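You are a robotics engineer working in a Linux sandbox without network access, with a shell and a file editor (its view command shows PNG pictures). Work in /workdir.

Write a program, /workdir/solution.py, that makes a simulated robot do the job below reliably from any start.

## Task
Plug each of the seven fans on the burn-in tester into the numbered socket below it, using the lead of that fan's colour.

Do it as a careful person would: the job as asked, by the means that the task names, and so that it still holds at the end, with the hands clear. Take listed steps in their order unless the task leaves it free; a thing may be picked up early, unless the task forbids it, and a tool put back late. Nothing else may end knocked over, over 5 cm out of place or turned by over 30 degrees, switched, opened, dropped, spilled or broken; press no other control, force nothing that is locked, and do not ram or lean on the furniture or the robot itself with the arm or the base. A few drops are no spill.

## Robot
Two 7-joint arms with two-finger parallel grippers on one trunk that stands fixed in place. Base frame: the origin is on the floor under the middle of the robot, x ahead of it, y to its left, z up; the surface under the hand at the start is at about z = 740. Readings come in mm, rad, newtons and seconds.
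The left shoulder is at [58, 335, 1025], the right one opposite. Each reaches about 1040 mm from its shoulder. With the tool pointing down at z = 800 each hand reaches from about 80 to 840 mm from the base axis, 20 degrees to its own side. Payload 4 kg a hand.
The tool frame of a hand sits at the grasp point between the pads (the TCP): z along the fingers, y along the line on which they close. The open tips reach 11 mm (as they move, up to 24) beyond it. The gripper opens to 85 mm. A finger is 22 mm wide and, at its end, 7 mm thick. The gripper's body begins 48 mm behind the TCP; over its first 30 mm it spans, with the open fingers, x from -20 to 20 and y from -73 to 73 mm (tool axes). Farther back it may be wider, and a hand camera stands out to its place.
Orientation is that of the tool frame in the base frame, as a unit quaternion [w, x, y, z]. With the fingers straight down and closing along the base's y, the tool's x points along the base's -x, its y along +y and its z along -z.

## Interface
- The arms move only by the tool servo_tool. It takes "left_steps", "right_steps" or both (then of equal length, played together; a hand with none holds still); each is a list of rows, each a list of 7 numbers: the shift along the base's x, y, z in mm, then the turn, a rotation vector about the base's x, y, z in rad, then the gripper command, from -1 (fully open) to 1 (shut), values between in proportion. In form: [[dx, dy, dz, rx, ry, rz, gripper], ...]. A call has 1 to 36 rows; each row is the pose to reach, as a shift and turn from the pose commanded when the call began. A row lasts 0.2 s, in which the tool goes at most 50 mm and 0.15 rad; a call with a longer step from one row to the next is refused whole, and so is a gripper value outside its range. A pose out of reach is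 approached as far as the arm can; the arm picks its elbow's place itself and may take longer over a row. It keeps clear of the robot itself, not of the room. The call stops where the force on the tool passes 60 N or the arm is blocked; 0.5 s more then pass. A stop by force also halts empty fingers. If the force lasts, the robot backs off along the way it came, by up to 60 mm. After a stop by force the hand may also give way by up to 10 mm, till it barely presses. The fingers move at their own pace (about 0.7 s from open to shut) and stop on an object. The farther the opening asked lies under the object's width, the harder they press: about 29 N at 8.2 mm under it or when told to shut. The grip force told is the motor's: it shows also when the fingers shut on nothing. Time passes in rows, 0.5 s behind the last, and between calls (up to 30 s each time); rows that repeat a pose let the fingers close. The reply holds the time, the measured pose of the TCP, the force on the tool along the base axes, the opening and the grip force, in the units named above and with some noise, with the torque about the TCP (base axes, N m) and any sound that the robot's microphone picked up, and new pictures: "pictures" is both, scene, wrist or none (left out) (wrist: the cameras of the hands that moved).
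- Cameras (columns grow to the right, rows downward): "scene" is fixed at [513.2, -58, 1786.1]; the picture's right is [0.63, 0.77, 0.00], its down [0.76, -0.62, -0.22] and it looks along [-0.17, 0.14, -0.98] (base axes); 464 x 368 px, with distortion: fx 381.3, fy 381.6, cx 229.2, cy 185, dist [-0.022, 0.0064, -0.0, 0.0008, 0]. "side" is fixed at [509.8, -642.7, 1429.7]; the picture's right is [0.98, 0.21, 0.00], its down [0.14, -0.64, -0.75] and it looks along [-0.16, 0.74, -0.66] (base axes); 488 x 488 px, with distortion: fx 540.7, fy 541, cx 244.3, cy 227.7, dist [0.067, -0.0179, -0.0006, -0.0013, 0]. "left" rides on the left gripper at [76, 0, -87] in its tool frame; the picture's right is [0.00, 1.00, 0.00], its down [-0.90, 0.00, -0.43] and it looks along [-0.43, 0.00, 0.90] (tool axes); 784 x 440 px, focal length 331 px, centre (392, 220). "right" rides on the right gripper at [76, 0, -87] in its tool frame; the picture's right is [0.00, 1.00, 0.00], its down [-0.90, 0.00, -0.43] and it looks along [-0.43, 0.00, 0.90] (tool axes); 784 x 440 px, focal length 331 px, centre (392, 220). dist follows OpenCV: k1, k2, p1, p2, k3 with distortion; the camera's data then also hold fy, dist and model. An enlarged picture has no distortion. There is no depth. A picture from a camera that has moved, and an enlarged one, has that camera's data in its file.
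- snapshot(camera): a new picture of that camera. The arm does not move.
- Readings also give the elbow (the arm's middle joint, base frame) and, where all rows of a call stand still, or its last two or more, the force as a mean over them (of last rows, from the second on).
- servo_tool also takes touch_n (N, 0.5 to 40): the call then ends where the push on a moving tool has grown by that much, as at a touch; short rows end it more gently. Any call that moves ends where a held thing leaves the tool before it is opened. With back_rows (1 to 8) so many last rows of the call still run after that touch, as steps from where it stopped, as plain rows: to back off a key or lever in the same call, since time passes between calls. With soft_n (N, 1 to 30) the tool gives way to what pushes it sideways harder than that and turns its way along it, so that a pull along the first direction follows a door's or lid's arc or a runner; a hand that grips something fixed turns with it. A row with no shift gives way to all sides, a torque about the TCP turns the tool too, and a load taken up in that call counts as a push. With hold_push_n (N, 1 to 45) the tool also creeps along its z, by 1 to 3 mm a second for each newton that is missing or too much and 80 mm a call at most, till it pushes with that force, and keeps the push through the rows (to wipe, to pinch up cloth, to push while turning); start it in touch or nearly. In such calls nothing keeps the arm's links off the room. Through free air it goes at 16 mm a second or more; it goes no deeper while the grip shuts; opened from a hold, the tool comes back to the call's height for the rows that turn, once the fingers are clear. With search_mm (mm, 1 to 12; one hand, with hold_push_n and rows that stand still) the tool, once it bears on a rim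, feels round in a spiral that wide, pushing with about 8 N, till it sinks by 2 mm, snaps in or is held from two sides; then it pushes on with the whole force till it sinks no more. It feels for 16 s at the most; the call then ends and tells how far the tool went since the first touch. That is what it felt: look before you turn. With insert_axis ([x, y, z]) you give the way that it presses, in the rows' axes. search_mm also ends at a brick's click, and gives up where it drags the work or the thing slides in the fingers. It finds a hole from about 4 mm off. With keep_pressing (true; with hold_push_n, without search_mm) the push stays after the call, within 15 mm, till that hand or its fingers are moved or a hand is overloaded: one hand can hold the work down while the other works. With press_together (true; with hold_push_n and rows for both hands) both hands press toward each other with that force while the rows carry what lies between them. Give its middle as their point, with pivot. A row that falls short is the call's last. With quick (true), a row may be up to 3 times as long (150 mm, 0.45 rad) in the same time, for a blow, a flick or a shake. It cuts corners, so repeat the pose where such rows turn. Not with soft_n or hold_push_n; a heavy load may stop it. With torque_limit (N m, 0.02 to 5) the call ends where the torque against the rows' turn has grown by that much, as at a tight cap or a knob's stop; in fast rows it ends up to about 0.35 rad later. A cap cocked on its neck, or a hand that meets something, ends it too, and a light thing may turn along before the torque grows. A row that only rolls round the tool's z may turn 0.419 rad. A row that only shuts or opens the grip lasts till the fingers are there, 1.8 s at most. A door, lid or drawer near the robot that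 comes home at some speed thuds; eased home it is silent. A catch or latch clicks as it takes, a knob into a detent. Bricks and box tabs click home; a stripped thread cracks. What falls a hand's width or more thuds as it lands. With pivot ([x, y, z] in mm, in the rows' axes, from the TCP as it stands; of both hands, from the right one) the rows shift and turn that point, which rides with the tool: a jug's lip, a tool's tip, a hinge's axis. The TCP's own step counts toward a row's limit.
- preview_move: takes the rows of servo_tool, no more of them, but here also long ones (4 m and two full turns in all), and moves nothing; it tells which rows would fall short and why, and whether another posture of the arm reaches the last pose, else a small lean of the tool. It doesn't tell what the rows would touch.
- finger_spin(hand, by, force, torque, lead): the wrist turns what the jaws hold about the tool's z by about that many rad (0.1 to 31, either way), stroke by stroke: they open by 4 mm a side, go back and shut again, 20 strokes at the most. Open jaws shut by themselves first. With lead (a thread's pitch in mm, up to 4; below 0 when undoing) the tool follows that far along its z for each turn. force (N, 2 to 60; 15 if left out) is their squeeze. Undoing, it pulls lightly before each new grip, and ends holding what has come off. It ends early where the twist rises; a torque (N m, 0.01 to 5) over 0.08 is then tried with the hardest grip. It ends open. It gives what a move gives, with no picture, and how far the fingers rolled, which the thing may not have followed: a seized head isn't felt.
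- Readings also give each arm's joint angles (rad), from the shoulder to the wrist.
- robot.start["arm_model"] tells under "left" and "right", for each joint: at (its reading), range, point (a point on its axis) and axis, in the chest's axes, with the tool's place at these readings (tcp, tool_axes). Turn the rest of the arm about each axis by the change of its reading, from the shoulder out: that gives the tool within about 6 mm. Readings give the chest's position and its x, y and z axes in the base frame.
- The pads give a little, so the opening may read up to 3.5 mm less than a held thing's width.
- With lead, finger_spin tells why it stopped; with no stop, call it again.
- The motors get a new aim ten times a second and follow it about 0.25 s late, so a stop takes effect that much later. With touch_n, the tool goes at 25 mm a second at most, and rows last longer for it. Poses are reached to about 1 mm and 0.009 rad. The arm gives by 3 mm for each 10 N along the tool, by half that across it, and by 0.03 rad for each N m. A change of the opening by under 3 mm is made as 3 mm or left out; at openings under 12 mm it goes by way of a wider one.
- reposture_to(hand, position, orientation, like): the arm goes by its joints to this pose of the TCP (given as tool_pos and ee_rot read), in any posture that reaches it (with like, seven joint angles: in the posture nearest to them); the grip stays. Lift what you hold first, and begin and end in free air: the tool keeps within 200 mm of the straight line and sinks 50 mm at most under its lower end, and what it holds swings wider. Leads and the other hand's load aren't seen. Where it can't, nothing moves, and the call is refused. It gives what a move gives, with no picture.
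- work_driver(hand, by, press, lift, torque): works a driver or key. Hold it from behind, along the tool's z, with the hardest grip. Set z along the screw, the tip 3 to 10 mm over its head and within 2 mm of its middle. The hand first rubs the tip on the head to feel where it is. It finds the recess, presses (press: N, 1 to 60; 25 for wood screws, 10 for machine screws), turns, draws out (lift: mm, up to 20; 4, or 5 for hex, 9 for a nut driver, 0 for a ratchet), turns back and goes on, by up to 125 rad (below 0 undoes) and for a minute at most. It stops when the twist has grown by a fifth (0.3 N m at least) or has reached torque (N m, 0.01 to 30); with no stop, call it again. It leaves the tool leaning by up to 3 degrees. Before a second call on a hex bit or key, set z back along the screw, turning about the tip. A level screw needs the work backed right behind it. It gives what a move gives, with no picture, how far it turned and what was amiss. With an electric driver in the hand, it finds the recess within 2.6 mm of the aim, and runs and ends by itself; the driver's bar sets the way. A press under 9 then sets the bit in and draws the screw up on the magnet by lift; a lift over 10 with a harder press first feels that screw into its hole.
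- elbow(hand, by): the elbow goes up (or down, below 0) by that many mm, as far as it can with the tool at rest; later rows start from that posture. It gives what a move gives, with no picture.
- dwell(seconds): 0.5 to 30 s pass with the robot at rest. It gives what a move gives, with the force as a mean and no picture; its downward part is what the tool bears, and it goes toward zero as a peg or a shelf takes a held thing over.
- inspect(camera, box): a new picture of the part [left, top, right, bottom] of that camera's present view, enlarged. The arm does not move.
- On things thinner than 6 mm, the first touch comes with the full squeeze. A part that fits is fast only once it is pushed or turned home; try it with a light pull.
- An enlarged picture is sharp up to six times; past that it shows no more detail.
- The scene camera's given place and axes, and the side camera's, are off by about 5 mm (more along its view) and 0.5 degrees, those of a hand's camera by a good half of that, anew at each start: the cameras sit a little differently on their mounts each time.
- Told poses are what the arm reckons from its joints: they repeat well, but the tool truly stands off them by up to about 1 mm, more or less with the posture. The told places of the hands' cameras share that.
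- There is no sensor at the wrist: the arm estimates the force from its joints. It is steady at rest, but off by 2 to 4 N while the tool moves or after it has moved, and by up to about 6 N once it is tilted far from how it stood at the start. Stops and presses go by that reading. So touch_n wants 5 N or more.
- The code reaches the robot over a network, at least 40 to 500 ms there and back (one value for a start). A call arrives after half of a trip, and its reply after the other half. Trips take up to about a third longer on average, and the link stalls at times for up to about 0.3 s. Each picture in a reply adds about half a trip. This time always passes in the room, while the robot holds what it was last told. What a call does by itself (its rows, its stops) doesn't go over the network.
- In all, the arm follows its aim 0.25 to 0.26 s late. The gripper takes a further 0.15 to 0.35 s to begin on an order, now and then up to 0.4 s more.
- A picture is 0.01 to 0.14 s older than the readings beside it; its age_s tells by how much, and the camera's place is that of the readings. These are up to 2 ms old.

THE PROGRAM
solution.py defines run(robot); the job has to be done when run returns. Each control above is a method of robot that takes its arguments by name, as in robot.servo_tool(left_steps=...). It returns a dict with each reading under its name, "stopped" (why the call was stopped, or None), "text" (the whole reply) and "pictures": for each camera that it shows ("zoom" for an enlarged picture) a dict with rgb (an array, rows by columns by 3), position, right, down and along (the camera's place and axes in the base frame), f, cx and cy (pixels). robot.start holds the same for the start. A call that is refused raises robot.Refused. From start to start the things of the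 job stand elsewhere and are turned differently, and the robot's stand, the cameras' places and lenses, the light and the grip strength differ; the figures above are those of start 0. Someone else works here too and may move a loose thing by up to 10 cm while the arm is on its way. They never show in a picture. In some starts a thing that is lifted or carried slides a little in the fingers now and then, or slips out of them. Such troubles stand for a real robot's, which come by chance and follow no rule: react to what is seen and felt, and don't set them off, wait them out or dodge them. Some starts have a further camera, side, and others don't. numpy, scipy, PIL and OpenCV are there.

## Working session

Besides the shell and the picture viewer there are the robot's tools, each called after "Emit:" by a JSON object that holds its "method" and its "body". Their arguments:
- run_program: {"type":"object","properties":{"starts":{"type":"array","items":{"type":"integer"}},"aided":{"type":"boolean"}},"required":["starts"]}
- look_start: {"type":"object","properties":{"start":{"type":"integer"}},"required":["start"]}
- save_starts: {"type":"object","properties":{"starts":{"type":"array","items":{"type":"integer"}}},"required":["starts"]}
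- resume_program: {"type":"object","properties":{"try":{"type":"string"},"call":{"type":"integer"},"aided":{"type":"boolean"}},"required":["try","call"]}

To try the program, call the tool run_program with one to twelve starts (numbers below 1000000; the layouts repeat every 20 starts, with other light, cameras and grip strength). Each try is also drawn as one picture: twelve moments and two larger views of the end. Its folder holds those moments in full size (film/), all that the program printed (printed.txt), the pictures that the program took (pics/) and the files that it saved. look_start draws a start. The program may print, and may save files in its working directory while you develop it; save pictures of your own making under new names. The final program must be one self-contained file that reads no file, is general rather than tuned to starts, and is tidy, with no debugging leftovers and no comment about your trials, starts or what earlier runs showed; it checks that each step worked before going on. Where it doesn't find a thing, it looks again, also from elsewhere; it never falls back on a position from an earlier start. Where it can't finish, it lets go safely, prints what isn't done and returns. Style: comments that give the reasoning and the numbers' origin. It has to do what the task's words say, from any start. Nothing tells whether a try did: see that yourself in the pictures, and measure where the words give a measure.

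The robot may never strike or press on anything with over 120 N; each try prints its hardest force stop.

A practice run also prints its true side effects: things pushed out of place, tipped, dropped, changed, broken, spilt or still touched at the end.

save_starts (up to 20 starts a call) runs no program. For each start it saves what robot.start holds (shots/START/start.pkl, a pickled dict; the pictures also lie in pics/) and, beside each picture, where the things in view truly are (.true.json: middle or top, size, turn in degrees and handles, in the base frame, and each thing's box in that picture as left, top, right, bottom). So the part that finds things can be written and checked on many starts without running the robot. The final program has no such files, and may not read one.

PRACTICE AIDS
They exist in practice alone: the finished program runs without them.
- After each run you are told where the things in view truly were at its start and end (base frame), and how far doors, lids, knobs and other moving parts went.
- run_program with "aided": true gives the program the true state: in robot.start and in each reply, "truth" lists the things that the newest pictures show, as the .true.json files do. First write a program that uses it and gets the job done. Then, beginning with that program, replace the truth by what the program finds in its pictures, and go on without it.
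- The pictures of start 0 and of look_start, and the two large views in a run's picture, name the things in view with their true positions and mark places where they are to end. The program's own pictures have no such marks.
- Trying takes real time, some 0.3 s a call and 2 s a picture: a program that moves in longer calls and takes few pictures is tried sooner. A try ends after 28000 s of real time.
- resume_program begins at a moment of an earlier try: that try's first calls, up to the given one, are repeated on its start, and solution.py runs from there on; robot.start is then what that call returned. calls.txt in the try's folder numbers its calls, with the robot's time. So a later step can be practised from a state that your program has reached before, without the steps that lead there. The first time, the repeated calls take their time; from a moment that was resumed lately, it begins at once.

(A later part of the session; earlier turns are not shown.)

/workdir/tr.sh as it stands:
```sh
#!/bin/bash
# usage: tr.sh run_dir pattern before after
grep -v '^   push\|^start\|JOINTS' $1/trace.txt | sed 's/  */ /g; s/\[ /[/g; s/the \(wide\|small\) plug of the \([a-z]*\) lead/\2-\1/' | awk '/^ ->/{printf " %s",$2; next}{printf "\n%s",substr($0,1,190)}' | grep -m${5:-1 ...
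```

```bash
cd /workdir && cat src/c_plug.py src/d_arm.py
```

```text
# --------------------------------------------------------------- the plugs

def ring(x, width, height, radius):
    """Corner points of a rounded rectangle across a plug's axis."""
    arc = np.linspace(0, np.pi / 2, 4)
    corner = np.c_[width / 2 - radius + radius * np.cos(arc), height / 2 - radius + radius * np.sin(arc)]
    points = np.vstack([corner * sign for sign in ([1, 1], [1, -1], [-1, 1], [-1, -1])])
    return np.c_[np.full(len(points), x), points]


SLEEVE = 5.6    # thickness of the sleeve between a plug's body and its cord


class Kind:
    """A plug's shape, measured in enlarged pictures. Its frame sits in the middle
    of the coloured body, with x toward the metal tip."""

    def __init__(self, name, length, width, height, tip, holes):
        self.name, self.length, self.width, self.height = name, length, width, height
        self.tip, self.holes = tip, holes
        front = self.front = length / 2
        self.body = np.vstack([ring(front, width - 1, height - 1, 2.3), ring(front - 0.5, width, height, 2.8),
                               ring(2 - front, width, height, 2.8), ring(-front, width - 4, height - 2.4, 2.2)])
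        self.sleeve = np.vstack([ring(-front, SLEEVE, SLEEVE, 2.8), ring(-front - 8, 4.6, 4.6, 2.3)])
        self.cord = np.vstack([ring(-front - 8, 3.6, 3.6, 1.8), ring(-front - 16, 3.6, 3.6, 1.8)])
        self.metal = np.vstack([ring(front, width - 4.5, height / 2, 1), ring(front + tip, width - 4.5, height / 2, 1)])


WIDE = Kind("wide", 24.0, 17.0, 9.2, 8.5, SOCKETS)
SMALL = Kind("small", 22.0, 12.5, 8.3, 6.5, PORTS)


@dataclass
class Plug:
    colour: str
    kind: Kind
    pose: np.ndarray        # x, y, z, yaw, pitch, roll
    quality: float = 0.0    # the share of its outline that the pictures confirmed

    @property
    def rotation(self):
        return turn(*self.pose[3:])

    def points(self, own):
        """Points given in the plug's own frame."""
        return np.asarray(own, float) @ self.rotation.T + self.pose[:3]


def outline(view, plug):
    """Points round a plug's outline in its own frame, with the picture's outward normals."""
    parts = []
    for corners, count in ((plug.kind.body, 72), (plug.kind.sleeve, 20)):
        pixels = view.pixels(plug.points(corners))
        order = cv2.convexHull(pixels.astype(np.float32), returnPoints=False)[:, 0]
        order = np.r_[order, order[0]]
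        sides = np.diff(pixels[order], axis=0)
        lengths = np.linalg.norm(sides, axis=1)
        ends = np.cumsum(lengths)
        along = (np.arange(count) + 0.5) * ends[-1] / count
        side = np.searchsorted(ends, along)
        share = (1 - (ends[side] - along) / lengths[side])[:, None]
        points = corners[order[side]] * (1 - share) + corners[order[side + 1]] * share
        normals = sides[side][:, ::-1] * [1, -1] / lengths[side, None]
        parts.append((points, normals, pixels[order].astype(np.float32)))
    kept = []
    for (points, normals, _), (_, _, other) in (parts, parts[::-1]):
        # No edge shows where body, sleeve and cord run into each other.
        margin = 0.7 * view.scale(plug.pose[:3])
        free = np.array([cv2.pointPolygonTest(other, tuple(p), True) < -margin
                         for p in view.pixels(plug.points(points))])
        free &= points[:, 0] > -plug.kind.front - 7.9
        kept.append((points[free], normals[free]))
    return [np.vstack(part) for part in zip(*kept)]


def find_edges(view, plug, reach, held):
    """Look along each outline normal, `reach` mm either way, for the colour's end.

    Returns the outline points, their normals, the edges' pixels, and which were found.
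    """
    points, normals = outline(view, plug)
    if held:    # the pads mirror the plug's colour, so its sides show no true edge
        free = abs(points[:, 1]) < plug.kind.width / 2 - 0.8
        points, normals = points[free], normals[free]
    pixels = view.pixels(plug.points(points))
    strength = view.strength(plug.colour)
    half = max(reach * view.scale(plug.pose[:3]), 1.5)
    steps = np.arange(-np.ceil(half) - 2.5, np.ceil(half) + 2.6, 0.5)
    profile = read_pixels(strength, pixels[:, None] + steps[:, None] * normals[:, None])
    fall = profile[:, :-4] - profile[:, 4:]     # over two pixels
    offsets = steps[2:-2]
    best = 3 + (fall * np.exp(-0.5 * (offsets / half) ** 2))[:, 3:-3].argmax(1)
    rows = np.arange(len(best))
    top = grid(np.linspace(-8, 8, 5), np.linspace(-3, 3, 3), plug.kind.height / 2)
    level = np.median(view.sample(strength, plug.points(top)))
    found = (fall[rows, best] > max(0.1 * level, 6)) & (profile[rows, best + 7] < 0.7 * profile[rows, best - 3])
    fine = np.clip(peak_offset(fall[rows, best - 1], fall[rows, best], fall[rows, best + 1]), -1, 1)
    return points, normals, pixels + (offsets[best] + 0.5 * fine)[:, None] * normals, found


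def fit_plug(views, guess, spread, held=False):
    """Refine a plug's pose on its outline in the views; `spread` says how far
    each number of the guess may be off."""
    plug = Plug(guess.colour, guess.kind, guess.pose)

    def misses(pose):
        moved = Plug(plug.colour, plug.kind, pose)
        return [((view.pixels(moved.points(points)) - pixels) * normals).sum(1)[found] / view.scale(pose[:3])
                for view, (points, normals, pixels, found) in zip(views, edges)]

    for reach in (3.0, 1.5, 0.8):
        edges = [find_edges(view, plug, reach, held) for view in views]
        # Neighbouring edge points err alike, about 16 of them; so the guess counts 16 times.
        plug.pose = robust_solve(lambda pose: np.concatenate(misses(pose)) / (0.15 * reach),
                                 plug.pose, guess.pose, np.array(spread) / 4, 4)
    plug.quality = min((abs(miss) < max(0.5, 0.8 / view.scale(plug.pose[:3]))).sum() / max(len(edge[0]), 1)
                       for view, miss, edge in zip(views, misses(plug.pose), edges))
    return plug


LYING = [10, 10, 0.4, 0.6, 0.04, 0.04]     # how far a guessed pose on the table may be off
GOOD = 0.55                                # outline share from which a plug counts as seen


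def paint(view, plug, parts, corner, shape):
    """A plug's parts as this view shows them on a 1 mm map of the plane z = 4."""
    image = np.zeros(shape, np.uint8)
    for part in parts:
        flat = view.on_plane(view.pixels(plug.points(part)), 2, 4.0)[:, 1::-1] - corner[::-1]
        cv2.fillConvexPoly(image, cv2.convexHull(np.round(flat * 8).astype(np.int32)), 1, shift=3)
    return image


class Map:
    """The table below the camera as one view shows it, a pixel to the mm."""

    def __init__(self, view, seated):
        self.view = view
        self.corner = np.round(view.place[:2] - [110, 165])
        self.points = grid(self.corner[0] + np.arange(290), self.corner[1] + np.arange(330), 4.0)
        before_panel = self.points[..., 0] < -1
        self.masks = {colour: view.sample(mask, self.points) * before_panel for colour, mask in view.masks().items()}
        self.anything = np.max(list(self.masks.values()), axis=0)
        for plug in seated:
            self.masks[plug.colour][self.silhouette(plug, 2)] = 0

    def covers(self, plug):
        """Whether a plug lies in the part that shows well: under 30 degrees from plumb."""
        return abs(plug.pose[1] - self.view.place[1]) < 135 and all(
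            self.view.shows(end, 14) for end in plug.points([[-22, 0, 0], [14, 0, 0]]))

    def silhouette(self, plug, margin):
        kind = plug.kind
        image = paint(self.view, plug, (kind.metal, kind.body, kind.sleeve, kind.cord),
                      self.corner, self.anything.shape)
        return cv2.dilate(image, np.ones((2 * margin + 1,) * 2, np.uint8)) > 0

    def cords(self, colours, plug):
        """Points of whatever of these leads lies on the table, but for one plug."""
        shown = np.max([self.masks[colour] for colour in colours], axis=0) > 0.6
        return self.points[shown & ~self.silhouette(plug, 2)] * [1, 1, 0.6]

    def plugs(self, colour, kinds):
        """The plugs of a colour that lie on the table, by kind."""
        own = self.masks[colour]
        # A plug fills a 10 mm square; a cord, 3.6 mm thick, fills less than half of it.
        thick = cv2.GaussianBlur(cv2.blur(own, (10, 10)), (0, 0), 2)
        # Another lead may lie across a plug, so it counts neither for nor against.
        evidence = np.pad(np.maximum(own, 0.5 * self.anything), 45).astype(np.float32)
        fits = []
        for _ in range(4):
            i, j = np.unravel_index(thick.argmax(), thick.shape)
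            if thick[i, j] < 0.55:
                break
            cv2.circle(thick, (int(j), int(i)), 13, 0, -1)
            for kind in kinds:
                guesses = self.guess_poses(colour, kind, evidence[i:i + 91, j:j + 91], self.points[i, j])
                fits += [fit_plug([self.view], guess, LYING) for guess in guesses]
        found = {}
        for plug in sorted(fits, key=lambda plug: -plug.quality - 0.3 * self.has_cord(plug)):
            apart = all(np.linalg.norm(plug.pose[:2] - other.pose[:2]) > 11 for other in found.values())
            if apart and plug.quality > GOOD and self.covers(plug):
                found.setdefault(plug.kind, plug)
        return found

    def has_cord(self, plug):
        """0 to 1: whether a cord runs on from the sleeve. It tells the plug's ends apart."""
        behind = plug.points(grid(-plug.kind.front - np.array([11, 14, 17]), np.arange(-3, 4), 0.0))
        return self.read(self.masks[plug.colour], behind).max(1).mean()

    def read(self, image, points):
        """A map's values where the view shows these points."""
        flat = self.view.on_plane(self.view.pixels(points), 2, 4.0)
        return read_pixels(image, flat[..., 1::-1] - self.corner[::-1])

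    def guess_poses(self, colour, kind, window, middle):
        """The pose whose silhouette best covers a 91 mm window's colour, and
        the best one that points the other way."""
        scored = []
        for yaw in np.radians(np.arange(-180, 180, 15)):
            plug = Plug(colour, kind, np.array([middle[0], middle[1], kind.height / 2, yaw, 0, 0]))
            inside = paint(self.view, plug, (kind.body, kind.sleeve, kind.cord), middle[:2] - 36, (73, 73))
            around = cv2.dilate(inside, np.ones((7, 7), np.uint8)) - inside
            kernel = inside / max(inside.sum(), 1) - around / max(around.sum(), 1)
            score = cv2.matchTemplate(window, kernel.astype(np.float32), cv2.TM_CCORR)
            plug.pose[:2] += np.array(np.unravel_index(score.argmax(), score.shape)) - 9
            scored.append((score.max(), plug))
        ranked = [plug for score, plug in sorted(scored, key=lambda pair: -pair[0]) if score > 0.45]
        return ranked[:1] + [plug for plug in ranked if np.cos(plug.pose[3] - ranked[0].pose[3]) < 0][:1]


# ---------------------------------------------------------------- the arms

class Arm:
    """One arm and its camera. Poses are in the tester's frame as this arm sees it
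    (the base frame until the tester is found). The hand's axes are those of the
    tester when the fingers point down and close along y."""

    def __init__(self, robot, side):
        self.robot, self.side = robot, side
        self.sign = 1 if side == "left" else -1
        self.reply = robot.start
        self.origin, self.axes = np.zeros(3), np.eye(3)
        self.mount = np.zeros(6)
        self.gap = FULL_OPENING     # the opening last asked for
        self.load = None            # the held plug, with its place and rotation in the hand

    def reading(self, name):
        return np.array(self.reply[f"{self.side}_{name}"])

    @property
    def place(self):
        return (self.reading("tool_pos") - self.origin) @ self.axes

    @property
    def rotation(self):
        w, x, y, z = self.reading("ee_rot")
        return self.axes.T @ Rotation.from_quat([x, y, z, w]).as_matrix() @ TOOL_DOWN

    @property
    def force(self):
        return self.reading("force") @ self.axes

    def play(self, shifts, turns, pictures="none", **options):
        """One call of servo_tool; returns whether it ran to its end."""
        grip = 1 - 2 * self.gap / FULL_OPENING
        rows = [[*map(float, self.axes @ shift), *map(float, self.axes @ spin), float(grip)]
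                for shift, spin in zip(shifts, turns)]
        self.reply = self.robot.servo_tool(**{f"{self.side}_steps": rows}, pictures=pictures, **options)
        watch(self) #D
        return not self.reply["stopped"]

    def shift(self, by, spin=np.zeros(3), step=40.0, rest=0, **options):
        """Go straight on from the commanded pose, then stand for `rest` rows."""
        count = int(max(np.linalg.norm(by) / step, np.linalg.norm(spin) / 0.12)) + 1
        shares = np.r_[np.arange(1, count + 1) / count, np.ones(rest)]
        return self.play(np.outer(shares, by), np.outer(shares, spin), **options)

    def move(self, place, rotation=None, **options):
        """Go straight to a pose; returns whether nothing stopped the hand."""
        spin = np.zeros(3) if rotation is None else Rotation.from_matrix(rotation @ self.rotation.T).as_rotvec()
        return self.shift(place - self.place, spin, **options)

    def reach(self, place, rotation=None, **options):
        """Go straight to a pose that has to be free."""
        if not self.move(place, rotation, **options) or np.linalg.norm(self.place - place) > 6:
            raise Trouble(f"the {self.side} hand did not get to {np.round(place)}")

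    def travel(self, place, rotation, height, **options):
        """Go to a pose by way of a level path at `height` or above."""
        if self.place[2] < height - 5:
            self.reach([*self.place[:2], height])
        if place[2] < height - 5:
            self.reach([*place[:2], height], rotation)
        self.reach(place, rotation, **options)

    def set_gap(self, gap):
        """Open or shut the fingers; returns the opening that they reach."""
        self.gap = gap
        self.shift(np.zeros(3), rest=2)
        return float(self.reading("opening"))

    def unwind(self):
        """Change to the posture with the wrist flipped and the elbow out. It leaves the last
        joint in the middle of its range; in the usual one the hand cannot turn both ways."""
        for x, y, height in ((480, 330, 310), (480, 230, 330), (450, 430, 310), (500, 280, 360)):
            try:
                self.reply = self.robot.reposture_to(
                    hand=self.side, position=[x, y * self.sign, TABLE_Z + height], orientation=[0, 0, 1, 0],
                    like=[-0.6, 0.5, -1.0, 1.5, -2.6, -1.4, -0.5])
                log('unwound', self.side, x, y, self.reading('joint angles'), self.reply['time']) #D
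                return
            except self.robot.Refused:
                continue
        print(f"The {self.side} arm keeps its posture.")

    def hold(self, plug):
        """Note where the held plug is now."""
        self.load = plug, (plug.pose[:3] - self.place) @ self.rotation, self.rotation.T @ plug.rotation

    @property
    def held(self):
        """The held plug, if it has not slid in the fingers."""
        plug, offset, rotation = self.load
        return Plug(plug.colour, plug.kind, np.r_[self.place + self.rotation @ offset, angles(self.rotation @ rotation)])

    def holds(self):
        return self.load is not None and self.reading("opening") > 2

    def carry(self, pose):
        """Take the held plug straight to a pose, feeling for anything that holds it back."""
        _, offset, rotation = self.load
        hand = turn(*pose[3:]) @ rotation.T
        free = self.move(pose[:3] - hand @ offset, hand, touch_n=10)
        if not self.holds():
            raise Trouble("it slipped out of the fingers")
        if not free or np.linalg.norm(self.held.pose[:3] - pose[:3]) > 6:
            raise Trouble("something held it back")

    def release(self):
        """Open the fingers by 4.5 mm a side, little enough to spare the neighbours."""
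        self.load = None
        self.set_gap(max(float(self.reading("opening")) + 9, 14))

    def view(self, picture=None):
        """The last reply's picture, or the one given, as a View."""
        return View(picture or self.reply["pictures"][self.side], self.mount, self.origin, self.axes)

    def close_up(self, point, width, height):
        """An enlarged picture of `width` by `height` px round a point."""
        camera = self.place + self.rotation @ TOOL_DOWN @ CAMERA_PLACE
        x, y, z = CAMERA_AXES @ TOOL_DOWN @ self.rotation.T @ (point - camera)
        half = np.array([width, height]) // 2
        middle = np.clip(CAMERA_CENTRE + CAMERA_FOCAL * np.array([x, y]) / z, half, 2 * CAMERA_CENTRE - half)
        box = [int(edge) for edge in (*(middle - half), *(middle + half))]
        return self.view(self.robot.inspect(camera=self.side, box=box)["pictures"]["zoom"])
```

```bash
cd /workdir && cat src/e_room.py src/f_job.py src/z_dev.py
```

```text
# ---------------------------------------------------- room for the fingers

CLEAR = 150.0       # TCP height at which the fingers pass over the fans (97 high) and the cords
ROOMY = 1.5         # least room asked round the fingers; poses are reached to about 1 mm
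MAX_YAW = 1.4       # turned farther, the hand's camera would swing over the fans

PANEL = grid(0.0, np.arange(-1, 1, 0.005) * PANEL_LENGTH / 2 + PANEL_MIDDLE,
             np.linspace(10, PANEL_TOP, 5)).reshape(-1, 3)


@dataclass
class Grip:
    place: np.ndarray
    rotation: np.ndarray
    width: float    # of the part between the pads
    gap: float      # the opening on the way down
    firm: bool      # whether the plug can be pushed home with it

    def room(self, points):
        """The least distance from points to the fingers and the space between them.

        The fingers' outline is measured in pictures. It widens upward, so a grip
        that has room also has it on the way down.
        """
        x, y, z = ((points - self.place) @ self.rotation).T
        height = z + FINGER_REACH
        half_x = np.interp(height, [22, 37, 45], [FINGER_WIDTH / 2, 14, 20])
        half_y = self.gap / 2 + np.interp(height, [22, 37, 51], [FINGER_THICKNESS, 14, 32])
        return np.max([abs(x) - half_x, abs(y) - half_y, -height], axis=0).min(initial=99)


def grips(plug):
    """Ways to take a plug by its sides, the best first."""
    kind = plug.kind
    backward = np.cos(plug.pose[3]) < 0
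    # A seated plug is flush with the face round its hole, so the fingers stay 3 mm behind its front.
    least = FINGER_WIDTH / 2 + 3 - kind.front
    # Tips go down to 1.5 mm over the table, or to 4.4 where a cord lies beside the plug.
    ways = [(back, kind.width, play, 0.0, tips) for tips in (1.5, 4.4)
            for back in (least, least + 3, least + 6) for play in (9, 5)]
    # The fingers square a plug that lies askew between them.
    ways += [(back, kind.width, 11, skew, 1.5) for back in (least, least + 5) for skew in (-0.25, 0.25)]
    # By its rear end or by its sleeve a plug can at least be moved.
    ways += [(back, kind.width, 5, 0.0, 1.5) for back in (kind.front, kind.front + 5)]
    ways += [(kind.front + 12, SLEEVE, 7, 0.0, 1.5)]
    for back, width, play, skew, tips in ways:
        roll = -plug.pose[5] if backward else plug.pose[5]
        rotation = turn(plug.pose[3] + skew + np.pi * backward, 0.0, roll)
        middle = plug.points([-back, 0, 0])
        # A rolled hand dips one tip; a raised plug is taken at its own height.
        height = max(tips + abs(rotation[2, 1]) * ((width + play) / 2 + FINGER_THICKNESS), middle[2] - 5)
        place = middle + rotation[:, 2] * (FINGER_REACH + height - middle[2])
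        yield Grip(place, rotation, width, width + play, firm=back < kind.front and not backward)


def best_grip(plug, hard, cords):
    """The first grip that has room, else the one with most; hard things count first."""
    return max(grips(plug), key=lambda grip: (min(grip.room(hard), ROOMY), min(grip.room(cords), ROOMY)))


def solid(plug):
    """Points along the upper edges of a plug's body, tip and sleeve."""
    kind = plug.kind
    along = np.arange(-kind.front - 8, kind.front + kind.tip, 2.0)
    half = np.where(along < -kind.front, SLEEVE, np.where(along > kind.front, kind.width - 4.5, kind.width)) / 2
    return plug.points(np.vstack([np.c_[along, half * side, np.minimum(half, kind.height / 2)] for side in (-1, 0, 1)]))


class End:
    """One end of a lead, and what is known of it."""

    def __init__(self, number, colour, kind):
        self.colour, self.kind, self.hole = colour, kind, kind.holes[number]
        self.home = Plug(colour, kind, np.r_[self.hole - [kind.front, 0, 0], 0, 0, 0])
        self.seated = False
        self.lying = None           # the loose plug, as last seen
        self.near = self.hole[1]    # the y at which to look for it first

    def __str__(self):
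        return f"the {self.kind.name} plug of the {self.colour} lead"


class Lead:
    def __init__(self, number, colour):
        self.number, self.colour = number, colour
        self.wide, self.small = self.ends = End(number, colour, WIDE), End(number, colour, SMALL)
        self.failures = 0
        self.moves = 0      # how often one of its plugs was only laid elsewhere

    @property
    def loose(self):
        return [end for end in self.ends if not end.seated]


# ----------------------------------------------------------------- the job

TRIES = 10          # failures after which a lead is given up
LAG = 42.0          # how far one plug may go ahead before the cord splays the other
FRONT = -52.0       # the x at which a plug waits before the panel, with room for the turned hand


class Job:
    def __init__(self, robot):
        self.left, self.right = Arm(robot, "left"), Arm(robot, "right")
        self.busy = None    # the arm that is over the tester
        self.leads = []
        self.table = None   # the map of the last look

    @property
    def ends(self):
        return [end for lead in self.leads for end in lead.ends]

    # ---- arms

    def park(self, arm):
        """Take a hand up and aside, where the other one has room."""
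        place = (np.array([450, 430 * arm.sign, TABLE_Z + 270]) - arm.origin) @ arm.axes
        if arm.place[2] < place[2] - 100:
            arm.move(np.r_[arm.place[:2], place[2] - 100])
        arm.move(place, arm.axes.T)

    def use(self, arm):
        if self.busy not in (None, arm):
            self.park(self.busy)
        self.busy = arm
        return arm

    def arm_at(self, y):
        """The arm that works at this y; the other one makes way."""
        base_y = (self.left.origin + self.left.axes @ [0, y, 0])[1]
        return self.use(self.left if base_y > 40 else self.right)

    # ---- looking

    def survey(self):
        """Find the tester, calibrate both cameras on its holes and read the fans' colours."""
        for x, height in ((400, 320), (480, 380), (340, 380)):
            views = []
            for arm, y in ((self.left, 220), (self.right, -150)):
                arm.move(np.array([x, y, TABLE_Z + height]), turn(pitch=0.45), rest=2, pictures="wrist")
                views.append(arm.view())
            if found := find_panel_edge(views):
                break
        else:
            raise Trouble("the tester was not found")
        log('edge', found) #D
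        origin, yaw = found
        self.left.unwind()
        self.right.unwind()
        self.park(self.right)
        views = []
        for arm in (self.left, self.right):
            self.use(arm)
            pictures = []
            for aside in (0, -40, 40):
                arm.origin, arm.axes = origin, turn(yaw)
                # Near and far, turned and tilted: that tells the mount's errors from the tester's.
                for x, y, z, swing, pitch in ((-30, 160, 150, 0, 25), (-60, 120, 95, 20, 10), (-60, 120, 95, -20, 10),
                                              (-60, 60, 65, 0, 20), (-10, 40, 130, 0, 0)):
                    arm.move(np.array([x, (y + aside) * arm.sign, z]), turn(*np.radians([swing, pitch])),
                             rest=2, pictures="wrist")
                    pictures.append(arm.reply["pictures"][arm.side])
                mount, fitted_origin, fitted_yaw, count = adjust_camera(pictures, origin, yaw)
                log('calib', mount, fitted_origin, np.degrees(fitted_yaw), count) #D
                if count >= 18:     # five pictures show about 30 holes
                    break
            else:
                raise Trouble(f"the {arm.side} camera did not show the sockets")
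            origin, yaw = fitted_origin, fitted_yaw
            arm.mount, arm.origin, arm.axes = mount, origin, turn(yaw)
            views += [arm.view(picture) for picture in pictures]
        colours = fan_colours(views)
        log(colours) #D
        self.leads = [Lead(number, colour) for number, colour in enumerate(colours)]

    def look(self, y, x=-55.0):
        """Look down at the table and note the loose plugs in view."""
        arm = self.arm_at(y)
        arm.travel(np.array([x, y, 180.0]), turn(pitch=-0.15), CLEAR, rest=1, pictures="wrist")
        self.table = Map(arm.view(), [end.home for end in self.ends if end.seated])
        for lead in self.leads:
            found = self.table.plugs(lead.colour, [end.kind for end in lead.loose]) if lead.loose else {}
            for end in lead.loose:
                if end.kind in found:
                    end.lying = found[end.kind]
                    end.near = end.lying.pose[1]
                elif end.lying and self.table.covers(end.lying):
                    end.lying = None
        log('look', arm.side, x, y, ' '.join(f'{e.colour[:2]}{e.kind.name[0].upper()}({e.lying.pose[0]:.0f},{e.lying.pose[1]-e.hole[1]:.0f},{np.degrees(e.lying.pose[3]):.0f},q{e.lying.quality:.2f})' for e in self.ends if e.lying and not e.seated and self.table.covers(e.lying))) #D
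        keep('over', picture=self.table.view.picture, mount=arm.mount, origin=arm.origin, axes=arm.axes, seated=[(e.colour, e.kind.name) for e in self.ends if e.seated]); sketch(self.table.view, [e.lying for e in self.ends if e.lying and not e.seated], 'look') #D

    def find(self, lead):
        """Look afresh for a lead's loose plugs: where they were last, then from other places."""
        for end in lead.loose:
            end.lying = None
        y = np.mean([end.near for end in lead.loose])
        for x, aside in ((-55, 0), (-30, -50), (-100, 50), (-55, -170), (-55, 170)):
            self.look(y + aside, x)
            if all(end.lying for end in lead.loose):
                return
        raise Trouble("it was not seen on the table")

    # ---- planning

    def next_lead(self):
        """The lead to work on. A finished lead arches over its lane, from its socket to its
        port, and bars the fingers from the table there. So free lanes come first."""
        def hindrance(lead):
            others = [end.lying.pose for other in self.leads if other is not lead for end in other.loose if end.lying]
            middle = lead.wide.hole[1] - 20
            return lead.failures // 2, sum(max(min(55 - abs(y - middle), x + 150), 0) for x, y, *_ in others)

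        return min((lead for lead in self.leads if lead.loose and lead.failures < TRIES), key=hindrance, default=None)

    def obstacles(self, end):
        """Points of all hard things that the fingers could meet when they take this plug."""
        others = [other.home if other.seated else other.lying for other in self.ends if other is not end]
        return np.vstack([PANEL] + [solid(plug) for plug in others if plug])

    def cords(self, plug, own=True):
        """Points of the cords on the table round a plug."""
        colours = [lead.colour for lead in self.leads if lead.loose and (own or lead.colour != plug.colour)]
        return self.table.cords(colours, plug) if colours else np.zeros((0, 3))

    def free_spot(self, end, x):
        """A place for a plug before its hole, near x, and the room that the fingers have there."""
        hard, cords = self.obstacles(end), self.cords(end.lying, own=False)
        spots = []
        for along, across in sorted(grid(np.arange(-30, 7, 6), np.arange(-6, 10, 3), 0)[..., :2].reshape(-1, 2),
                                    key=lambda by: abs(by[0]) + 2 * abs(by[1])):
            spot = Plug(end.colour, end.kind, np.array([x + along, end.hole[1] + across, end.kind.height / 2, 0, 0, 0]))
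            grip = next(grips(spot))
            spots.append((min(grip.room(hard), 2 * ROOMY), min(grip.room(cords), 0), spot))
        room, _, spot = max(spots, key=lambda rated: rated[:2])
        return spot, room

    def next_move(self, lead):
        """The plug to take next, and where to lay it; None for into its hole.

        The wide plug goes in first, since its cord would drag the other one against the
        panel. The cord is springy: when one plug goes far ahead, the other is splayed into
        the next lane. So a lead that lies far back or aside is first walked to its socket.
        """
        wide, small = lead.ends
        if len(lead.loose) == 1:
            return lead.loose[0], None
        (wide_x, wide_y), (small_x, small_y) = (end.lying.pose[:2] - [0, wide.hole[1]] for end in lead.ends)
        beside = small_y < -28      # the small plug is clear of the socket and the cord to come
        if beside and small_x > FRONT - 14 or lead.moves >= 6:
            return wide, None
        moves = []
        if wide_y > -15:            # else the cords would cross
            moves.append((small, min(wide_x + LAG, FRONT)))
        if beside:
            moves.append((wide, min(small_x + LAG, FRONT)))
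        for end, x in moves:
            spot, room = self.free_spot(end, x)
            if room >= ROOMY and np.linalg.norm(spot.pose[:2] - end.lying.pose[:2]) > 12:
                if not (end is small and beside and small_x > wide_x + LAG / 2):
                    return end, spot
        return wide, None

    # ---- handling

    def measure_lying(self, arm, end):
        """Fit a loose plug in a close-up. A cord may hold it up, somewhere along the line of the last look."""
        seen, far = end.lying, self.table.view
        near = arm.close_up(seen.pose[:3], 160, 130)
        fits = [fit_plug([near], seen, [3, 3, 0.6, 0.2, 0.08, 0.15])]
        if fits[0].quality < 0.8:
            ray = np.r_[(far.place - seen.pose[:3]) / (far.place[2] - seen.pose[2]), 0, 0, 0]
            fits += [fit_plug([near, far], Plug(seen.colour, seen.kind, seen.pose + rise * ray), [3, 3, 3, 0.3, 0.4, 0.6])
                     for rise in (0, 4, 8, 13, 19, 26)]
        plug = max(fits, key=lambda plug: plug.quality + 0.1 * (plug is fits[0]))
        log('hover', plug.quality, plug.pose, np.array([f.quality for f in fits[1:]]) if len(fits) > 1 else ''); sketch(near, plug, 'hover'); keep('hover', picture=near.picture, mount=arm.mount, origin=arm.origin, axes=arm.axes, guess=seen.pose, kind=end.kind.name, colour=end.colour) #D
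        if plug.quality < GOOD:
            raise Trouble("it was not where it had been seen")
        return plug

    def pick(self, arm, end):
        """Take a loose plug. Returns the grip."""
        hard, cords = self.obstacles(end), self.cords(end.lying)
        grip = best_grip(end.lying, hard, cords)
        arm.gap = grip.gap
        arm.travel(np.r_[grip.place[:2], 125], grip.rotation, 125)
        arm.reach(grip.place + [0, 0, 40], grip.rotation, rest=1, touch_n=8)
        plug = self.measure_lying(arm, end)
        grip = best_grip(plug, hard, cords)
        log('grip', (grip.place - plug.pose[:3]) @ grip.rotation, angles(grip.rotation), grip.gap, grip.firm, grip.room(hard), grip.room(cords)) #D
        arm.gap = grip.gap
        arm.reach(grip.place + [0, 0, 14], grip.rotation, touch_n=8)
        if not arm.move(grip.place, grip.rotation, touch_n=7, step=3):
            log('touched', arm.place - grip.place, arm.force) #D
            # A cord on the table is 3.6 mm thick; the pads still reach the plug from on top of it.
            if arm.place[2] > grip.place[2] + 3.5:
                raise Trouble("the fingers met something on their way down")
            arm.shift(np.array([0, 0, 1.0]))
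        opening = arm.set_gap(0)
        log('shut', opening, arm.place - grip.place, arm.force) #D
        if abs(opening - grip.width) > 1.5:
            raise Trouble(f"the fingers shut to {opening:.1f} mm")
        # The fingers have drawn the plug into their middle and squared it.
        plug.pose[3] += np.arctan(np.tan(angles(arm.rotation)[0] - plug.pose[3]))
        plug.pose[:3] -= arm.rotation[:, 1] * ((plug.pose[:3] - arm.place) @ arm.rotation[:, 1])
        arm.hold(plug)
        return grip

    def carry_over(self, arm, pose, height):
        """Take the held plug to a pose by way of a level path at `height`, away from the panel."""
        now = arm.held.pose
        arm.carry(np.r_[min(now[0], -45), now[1], max(height, now[2]), now[3:]])
        arm.carry(np.r_[pose[:2], height, pose[3:]])
        if pose[2] != height:
            arm.carry(pose)

    def lay_down(self, arm, spot):
        """Lay the held plug on a spot, pointing at the panel as far as the wrist turns."""
        hand_yaw, yaw = angles(arm.rotation)[0], arm.held.pose[3]
        yaw += np.clip(hand_yaw - yaw, -MAX_YAW, MAX_YAW) - hand_yaw
        log('lay', spot.pose[:2], yaw) #D
        # At 20 mm the fingertips pass over other plugs; at 45 over seated ones too.
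        far = abs(spot.pose[1] - arm.held.pose[1]) > 30
        self.carry_over(arm, np.r_[spot.pose[:2], 20, yaw, 0, 0], 45 if far else 20)
        arm.move(arm.place + [0, 0, spot.pose[2] + 0.5 - arm.held.pose[2]], touch_n=6, step=3)
        arm.release()

    def plug_in(self, arm, end):
        kind = end.kind
        # The plug is measured over the dark table, where every colour shows.
        self.carry_over(arm, np.r_[-45, end.hole[1:], 0, 0, 0], max(end.hole[2], 45))
        guess = arm.held
        view = arm.close_up(guess.pose[:3], 130, 130)
        plug = fit_plug([view], guess, [0.7, 2, 3, 0.04, 0.06, 0.06], held=True)
        log('held', plug.quality, plug.pose - guess.pose); sketch(view, plug, 'held') #D
        keep('held', picture=view.picture, mount=arm.mount, origin=arm.origin, axes=arm.axes, guess=guess.pose, kind=kind.name, colour=guess.colour, place=arm.place, rotation=arm.rotation) #D
        if plug.quality > GOOD:
            arm.hold(plug)
        before = end.home.pose - [kind.tip + 3, 0, 0, 0, 0, 0]
        arm.carry(before - [3, 0, 0, 0, 0, 0])
        arm.carry(before)
        start = arm.place
        log('start', arm.held.pose - before) #D
        sent = 0
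        for by in (9, 3, 3, 3, 3, 3, 3, 3):
            arm.shift(np.array([by, 0, 0]), step=2)
            sent += by
            log('   push', sent, arm.place - start, arm.force, arm.reply.get('heard')) #D
            if arm.reply.get("heard") or arm.force[0] < -32:
                break
        snapped = arm.reply.get("heard") == "snap"
        arm.shift(np.array([arm.place[0] - start[0] - sent, 0, 0]), step=3)
        log('rest', snapped, arm.held.pose - end.home.pose, arm.force) #D
        keep('seated', snap=snapped, place=arm.place, rotation=arm.rotation) #D
        if not snapped:
            arm.move(start)
            raise Trouble("it did not snap in")
        arm.release()
        end.seated = True

    def let_go(self, arm, end):
        """After a failure: lay down what the hand still holds, and open it."""
        if arm.holds():
            try:
                self.lay_down(arm, self.free_spot(end, FRONT)[0])
            except Trouble as trouble:
                log('let go:', trouble) #D
                arm.move(np.r_[arm.place[:2], FINGER_REACH + 2], touch_n=7)
        if arm.gap == 0:
            arm.release()

    def work_on(self, lead):
        """Do one step with a lead: lay one of its plugs elsewhere or plug it in."""
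        self.find(lead)
        end, spot = self.next_move(lead)
        arm = self.arm_at(lead.wide.hole[1] - 20)
        log('=====', end, 'MOVE' if spot else '', arm.side, arm.reply['time']) #D
        try:
            if not self.pick(arm, end).firm and not spot:
                spot = self.free_spot(end, FRONT)[0]
            if spot:
                lead.moves += 1
                lead.failures += lead.moves > 8
                self.lay_down(arm, spot)
                end.near = spot.pose[1]
            else:
                self.plug_in(arm, end)
        except Trouble as trouble:
            log('TROUBLE', end, trouble, str(arm.reply['stopped'])[:70]) #D
            self.let_go(arm, end)
            raise

    def run(self):
        self.survey()
        for y in (-220, 0, 200):
            self.look(y)
        while lead := self.next_lead():
            try:
                while lead.loose and lead.failures < TRIES:
                    self.work_on(lead)
            except Trouble as trouble:
                print(f"Trouble with the {lead.colour} lead: {trouble}.")
                if 'not seen' in str(trouble): log('TROUBLE', lead.colour, trouble) #D
                lead.failures += 1
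        self.park(self.busy)
        log('END', [str(e) for e in self.ends if not e.seated], self.busy.reply['time']) #D


def run(robot):
    Job(robot).run()




import pickle
np.set_printoptions(precision=2, suppress=True, linewidth=200)
_kept = []
_count = [0]
def log(*a):
    print(*[round(float(x), 2) if isinstance(x, (float, np.floating)) else x for x in a], file=open('trace.txt', 'a'))
def keep(tag, **k):
    _kept.append((tag, k))
    with open('kept.pkl', 'ab') as f: pickle.dump((tag, k), f)
def sketch(view, plugs, tag):
    im = np.ascontiguousarray(view.rgb[..., ::-1])
    for p in (plugs if isinstance(plugs, list) else [plugs]):
        for part in (p.kind.body, p.kind.sleeve, p.kind.metal):
            cv2.polylines(im, [(cv2.convexHull(view.pixels(p.points(part)).astype(np.float32)) * 16).astype(np.int32)], True, (0, 0, 255), 1, cv2.LINE_AA, 4)
    _count[0] += 1
    cv2.imwrite(f's{_count[0]:03d}_{tag}.jpg', im); log(f'   -> s{_count[0]:03d}')
def watch(arm):
    q = arm.reading('joint angles')
    if arm.origin.any() and (q[1] < 0.15 or abs(q[[0, 2, 4, 6]]).max() > 2.95 or q[3] > 2.5 or q[5] > -0.15): log('   JOINTS', arm.side, arm.reading('tool_pos'), q)
```

View /workdir/start0/pics/000_scene.png

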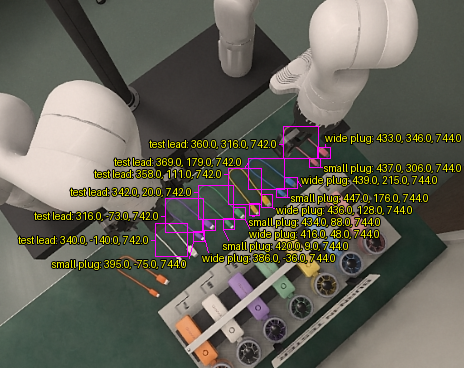

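```bash
cd /workdir && sed -n '/^class Job/,$p' best_018.py | sed -n '/# ---- planning/,/# ---- handling/p'; sed -n '/def run(self)/,/^def run/p' best_018.py; cat looks.py; cat sum.sh; ls runs | tail -30; ls runs/020_start15 | head -80
```

```text
    # ---- planning

    def loose(self, kind=None):
        """The ends that are still to be plugged in, from left to right."""
        return [end for end in self.ends if not end.seated and end.failures < TRIES and kind in (None, end.kind)]

    def partner(self, end):
        return next(other for other in self.ends if other.number == end.number and other is not end)

    def obstacles(self, end):
        """Points of all hard things that the fingers could meet when they take this plug."""
        others = [other.home if other.seated else other.lying for other in self.ends if other is not end]
        return np.vstack([PANEL] + [solid(plug) for plug in others if plug])

    def in_the_way(self, wide):
        """The loose plugs that could not be taken any more once this wide one is seated."""
        found = []
        for end in self.loose():
            if end is wide or not end.lying:
                continue
            if end.number == wide.number:
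                # Its cord draws it about 10 mm to the right. Left of the socket it would cross that cord.
                shaded = end.lying.pose[1] > wide.hole[1] - 24
            else:
                shaded = all(grip.room(wide.shadow) < ROOMY for grip in grips(end.lying) if grip.firm)
            if shaded:
                found.append(end)
        return found

    def free_spot(self, end):
        """A place for a plug in front of its hole, with its room for the fingers."""
        partner = self.partner(end)
        obstacles = self.obstacles(end)
        best_x = np.clip(partner.lying.pose[0], -110, -60) if partner.lying and not partner.seated else -55
        spots = []
        for x, y in sorted(grid(np.arange(-115, -45, 5), np.arange(-6, 7, 3), 0)[..., :2].reshape(-1, 2),
                           key=lambda spot: abs(spot[0] - best_x) + 3 * abs(spot[1])):
            plug = Plug(end.colour, end.kind, np.array([x, end.hole[1] + y, end.kind.height / 2, 0, 0, 0]))
            spots.append((plug, min(next(grips(plug)).room(obstacles), 2 * ROOMY)))
        return max(spots, key=lambda spot: spot[1])

    def can_make_way(self, end):
        """Whether a small plug can be laid before its port without crossing its own cord."""
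        wide = self.partner(end)
        crossed = not wide.seated and wide.lying and wide.lying.pose[1] < end.hole[1] + 20
        return end.kind is SMALL and not crossed and self.free_spot(end)[1] >= ROOMY

    def next_step(self):
        """The end to take next, and whether it is only to be moved out of the way.

        The wide plugs come first: the gripper needs the room over the sockets, which the
        cords of seated small plugs would fill. A seated wide plug in turn bars the fingers
        from the table under it, so what lies there goes before it.
        """
        def hindrance(wide):
            stuck = sum(not self.can_make_way(end) for end in self.in_the_way(wide))
            # Leads that lie where this one's loop will come are better taken first.
            lane = sum(-65 < end.lying.pose[1] - wide.hole[1] < 30 for end in self.loose()
                       if end.lying and end.number != wide.number and not self.ends[end.number].seated)
            return wide.failures // 2, stuck, lane

        if not self.loose(WIDE):
            return min(self.loose(), key=lambda end: end.failures // 2), False
        wide = min(self.loose(WIDE), key=hindrance)
        for end in self.in_the_way(wide):
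            if self.can_make_way(end) and end.moves < 3:
                return end, True
        return wide, False

    # ---- handling
    def run(self):
        self.survey()
        while self.loose():
            self.step()
        self.park(self.busy)
        log('END', [str(e) for e in self.ends if not e.seated], self.busy.reply['time']) #D


def run(robot):
import cv2,glob,numpy as np,sys,re
# usage: looks.py run_dir first last  -> v/a.png of look pictures numbered first..last
d,a,b=sys.argv[1],int(sys.argv[2]),int(sys.argv[3]); sc=float(sys.argv[4]) if len(sys.argv)>4 else .55
fs=[f for f in sorted(glob.glob(d+'/s*look*')) if a<=int(f.split('/')[-1][1:4])<=b]
ims=[]
for f in fs:
    im=cv2.imread(f)[0:330,140:644]; im=cv2.resize(im,None,fx=sc,fy=sc,interpolation=cv2.INTER_AREA); cv2.putText(im,f.split('/')[-1][:4],(3,14),0,.45,(0,255,255),1); ims.append(im)
n=min(len(ims),int(1400/ims[0].shape[1]))
while len(ims)%n: ims.append(ims[0]*0)
cv2.imwrite('/workdir/v/a.png',np.vstack([np.hstack(ims[i:i+n]) for i in range(0,len(ims),n)]))
s=''
for l in open(d+'/trace.txt'):
    if l.startswith('====='): m=re.match(r'===== the (\w+) plug of the (\w\w)',l); s+=' '+m[2]+m[1][0].upper()+('m' if 'MOVE' in l else '')
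    if l.startswith('TROUBLE'): s+='!'
    if l.startswith('   -> ') and last.startswith('look'): s+=' '+l.split()[1][1:]
    last=l
print(s)
#!/bin/bash
for d in $(ls -d runs/$1_* | sort -t t -k3 -n); do echo "## $d  moves $(grep -c MOVE $d/trace.txt) picks $(grep -c ===== $d/trace.txt) looks $(grep -c '^look' $d/trace.txt)"; grep 'TROUBLE\|^END\|JOINTS\|touched\|let go\|CHECK' $d/trace.txt | sed 's/  */ /g; s/\[ /[/g; s/the \(wide\|small\) plug of the \([a-z]*\) lead/\2-\1/g' | cut -c1-170 | uniq -c | head -${2:-14}; done
012_start11
012_start12
012_start13
012_start14
012_start15
012_start16
012_start17
012_start18
012_start19
013_start10
014_start2
015_start0
016_start0
017_start10
017_start12
017_start16
017_start3
018_start0
019_start1
019_start16
019_start2
019_start4
019_start6
019_start9
020_start1
020_start15
020_start2
020_start4
020_start6
020_start9
calls.txt
film
film.png
kept.pkl
pics
printed.txt
s001_look.jpg
s002_look.jpg
s003_look.jpg
s004_look.jpg
s005_hover.jpg
s006_look.jpg
s007_hover.jpg
s008_held.jpg
s009_look.jpg
s010_hover.jpg
s011_held.jpg
s012_look.jpg
s013_hover.jpg
s014_held.jpg
s015_look.jpg
s016_hover.jpg
s017_look.jpg
s018_hover.jpg
s019_look.jpg
s020_hover.jpg
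s021_held.jpg
s022_look.jpg
s023_hover.jpg
s024_held.jpg
s025_look.jpg
s026_hover.jpg
s027_held.jpg
s028_look.jpg
s029_hover.jpg
s030_held.jpg
s031_look.jpg
s032_hover.jpg
s033_look.jpg
s034_hover.jpg
s035_look.jpg
s036_hover.jpg
s037_held.jpg
s038_look.jpg
s039_hover.jpg
s040_held.jpg
s041_look.jpg
s042_hover.jpg
s043_look.jpg
s044_hover.jpg
s045_look.jpg
s046_hover.jpg
s047_held.jpg
s048_look.jpg
s049_hover.jpg
s050_held.jpg
s051_look.jpg
s052_hover.jpg
s053_held.jpg
s054_look.jpg
s055_hover.jpg
s056_held.jpg
s057_look.jpg
s058_look.jpg
s059_look.jpg
s060_look.jpg
s061_look.jpg
s062_look.jpg
s063_hover.jpg
s064_look.jpg
s065_hover.jpg
s066_look.jpg
s067_look.jpg
s068_look.jpg
s069_look.jpg
s070_look.jpg
s071_look.jpg
s072_look.jpg
s073_look.jpg
s074_look.jpg
```

```bash
cd /workdir && ls shots | head -30; ls shots/0 shots/0/pics; cat dev.py; for s in 0 1 2 3 4 5 6 7 8 9 10 11 12 13 14 15 16 17 18 19; do ls -d runs/*_start$s | tail -2 | tr '\n' ' '; echo; done; head -c 1500 shots/0/pics/*scene.true.json
```

```text
0
1
10
11
12
13
14
15
16
17
18
19
2
3
4
5
6
7
8
9
shots/0:
pics
start.pkl

shots/0/pics:
000_left.json
000_left.png
000_left.true.json
000_right.json
000_right.png
000_right.true.json
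000_scene.json
000_scene.png
000_scene.true.json
000_side.json
000_side.png
000_side.true.json
import sys,pickle,time,json,glob,os
exec(''.join(l for p in sorted(glob.glob('/workdir/src/[a-y]_*.py')) for l in open(p) if not l.rstrip().endswith('#D')))
np.set_printoptions(precision=2,suppress=True,linewidth=170)
def load_pic(f):
    j=json.load(open(f[:-4]+'.json')); j['rgb']=cv2.imread(f)[...,::-1].copy(); return j
def kept(d):
    out=[]
    if not os.path.exists(d+'/kept.pkl'): return out
    with open(d+'/kept.pkl','rb') as f:
        while True:
            try: out.append(pickle.load(f))
            except EOFError: return out
def kview(k): return View(k['picture'],k['mount'],k['origin'],k['axes'])
def draw(im,view,p,col=(255,0,0)):
    for part in (p.kind.body,p.kind.sleeve,p.kind.metal):
        cv2.polylines(im,[(cv2.convexHull(view.pixels(p.points(part)).astype(np.float32))*16).astype(np.int32)],True,col,1,cv2.LINE_AA,4)
runs/016_start0 runs/018_start0 
runs/019_start1 runs/020_start1 
runs/019_start2 runs/020_start2 
runs/011_start3 runs/017_start3 
runs/019_start4 runs/020_start4 
runs/011_start5 
runs/019_start6 runs/020_start6 
runs/011_start7 
runs/011_start8 
runs/019_start9 runs/020_start9 
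runs/013_start10 runs/017_start10 
runs/012_start11 
runs/012_start12 runs/017_start12 
runs/012_start13 
runs/012_start14 
runs/012_start15 runs/020_start15 
runs/017_start16 runs/019_start16 
runs/012_start17 
runs/012_start18 
runs/012_start19 
{"time_s": 0.0, "things": [{"name": "test lead", "centre": [360.0, 316.0, 742.0], "corners": [[316.0, 324.0, 742.0], [319.0, 296.0, 742.0], [420.0, 304.0, 744.0], [413.0, 343.0, 744.0]], "top_z": 745.0, "box": [283, 126, 318, 158]}, {"name": "wide plug", "centre": [433.0, 346.0, 744.0], "size": [17.0, 9.0, 40.0], "yaw": -83.0, "tilt": 90, "foot_top_z": [740.0, 749.0], "box": [317, 147, 330, 158]}, {"name": "small plug", "centre": [437.0, 306.0, 744.0], "size": [12.0, 8.0, 36.0], "yaw": -83.0, "tilt": 90, "foot_top_z": [740.0, 748.0], "box": [309, 158, 320, 167]}, {"name": "test lead", "centre": [369.0, 179.0, 742.0], "corners": [[322.0, 180.0, 742.0], [330.0, 156.0, 742.0], [429.0, 172.0, 744.0], [419.0, 211.0, 744.0]], "top_z": 745.0, "box": [248, 158, 284, 189]}, {"name": "wide plug", "centre": [439.0, 215.0, 744.0], "size": [17.0, 9.0, 40.0], "yaw": -78.0, "tilt": 90, "foot_top_z": [740.0, 749.0], "box": [284, 177, 297, 188]}, {"name": "small plug", "centre": [447.0, 176.0, 744.0], "size": [12.0, 8.0, 36.0], "yaw": -78.0, "tilt": 90, "foot_top_z": [740.0, 748.0], "box": [276, 188, 287, 197]}, {"name": "test lead", "centre": [358.0, 111.0, 742.0], "corners": [[314.0, 96.0, 742.0], [416.0, 89.0, 744.0], [416.0, 129.0, 744.0], [315.0, 128.0, 742.0]], "top_z": 745.0, "box": [228, 168, 261, 204]}, {"name": "wide plug", "centre": [436.0, 128.0, 744.0], "size": [17.0, 9.0, 40.0], "yaw": -92.0, "tilt": 90, "foot_top_z": [740.0, 749.0], "box": [261, 194, 272, 207]}, {"name": "small
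```

```bash
cd /workdir && python looks.py runs/020_start15 1 19 0.62 && ./tr.sh runs/020_start15 'touched' 6 3 2
```

```text
 001 002 003 004 piSm 006 piW 009 piS 012 blW 015 blS! 017 blS! 019 grW 022 grS 025 puW 028 puS 031 whSm 033 whW! 035 whW 038 whS 041 orWm 043 orSm 045 orW 048 orS 051 yeW 054 yeS! 057 058 059 060 061! 062 blS! 064 blS! 066 067 068 069 070! 071 072 073 074 075! 076 blS! 078 blS! 080 081 082 083 084! 085 086 087 088 089! 090 blS! 092 blS! 094 095 096 097 098! 099 100 101 102 103! 104 blS! 106 blS! 108 109 110 111 112! 113 114 115 116 117!
held 0.72 [-0.04 -0.76 -0.02 0. -0. -0.01] s014
rest True [0.04 -0.22 0.48 0. -0.01 -0. ] [-5.2 -1.8 5. ]
look left -55 123.91 blS(-40,-9,-18,q1.00) yeW(-82,1,24,q1.00) yeS(-69,5,21,q1.00) grW(-68,-1,0,q0.81) s015
===== blue-small left 190.8
hover 1.0 [-39.63 111.24 4.2 -0.32 0.02 0.01]  s016
grip [-3. -0. 21.47] [-0.32 -0. 0.01] 21.5 True 6.06 7.04
touched [0.46 0.05 5.39] [-1.3 0.4 3. ]
TROUBLE blue-small the fingers met something on their way down stopped in row 5 (left hand): the force on the tool changed by as much
look left -55 111.2 blS(-40,-9,-18,q1.00) yeW(-82,1,24,q1.00) yeS(-69,5,22,q1.00) grW(-68,-1,1,q0.81) s017
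===== blue-small left 203.0
hover 1.0 [-39.58 111.61 4.24 -0.32 0.02 0.01]  s018
grip [-3. -0. 21.52] [-0.32 -0. 0.01] 21.5 True 5.97 6.45
touched [1.54 0.08 5.31] [-1.4 0.2 0.9]
TROUBLE blue-small the fingers met something on their way down stopped in row 5 (left hand): the force on the tool changed by as much
look right -55 -20.21 blS(-39,-8,-18,q1.00) yeW(-82,2,25,q1.00) yeS(-69,6,22,q1.00) grW(-68,0,-0,q1.00) grS(-65,0,-1,q1.00) puW(-38,-6,-18,q1.00) puS(-49,-4,-18,q0.97) s019
===== green-wide right 219.9
```

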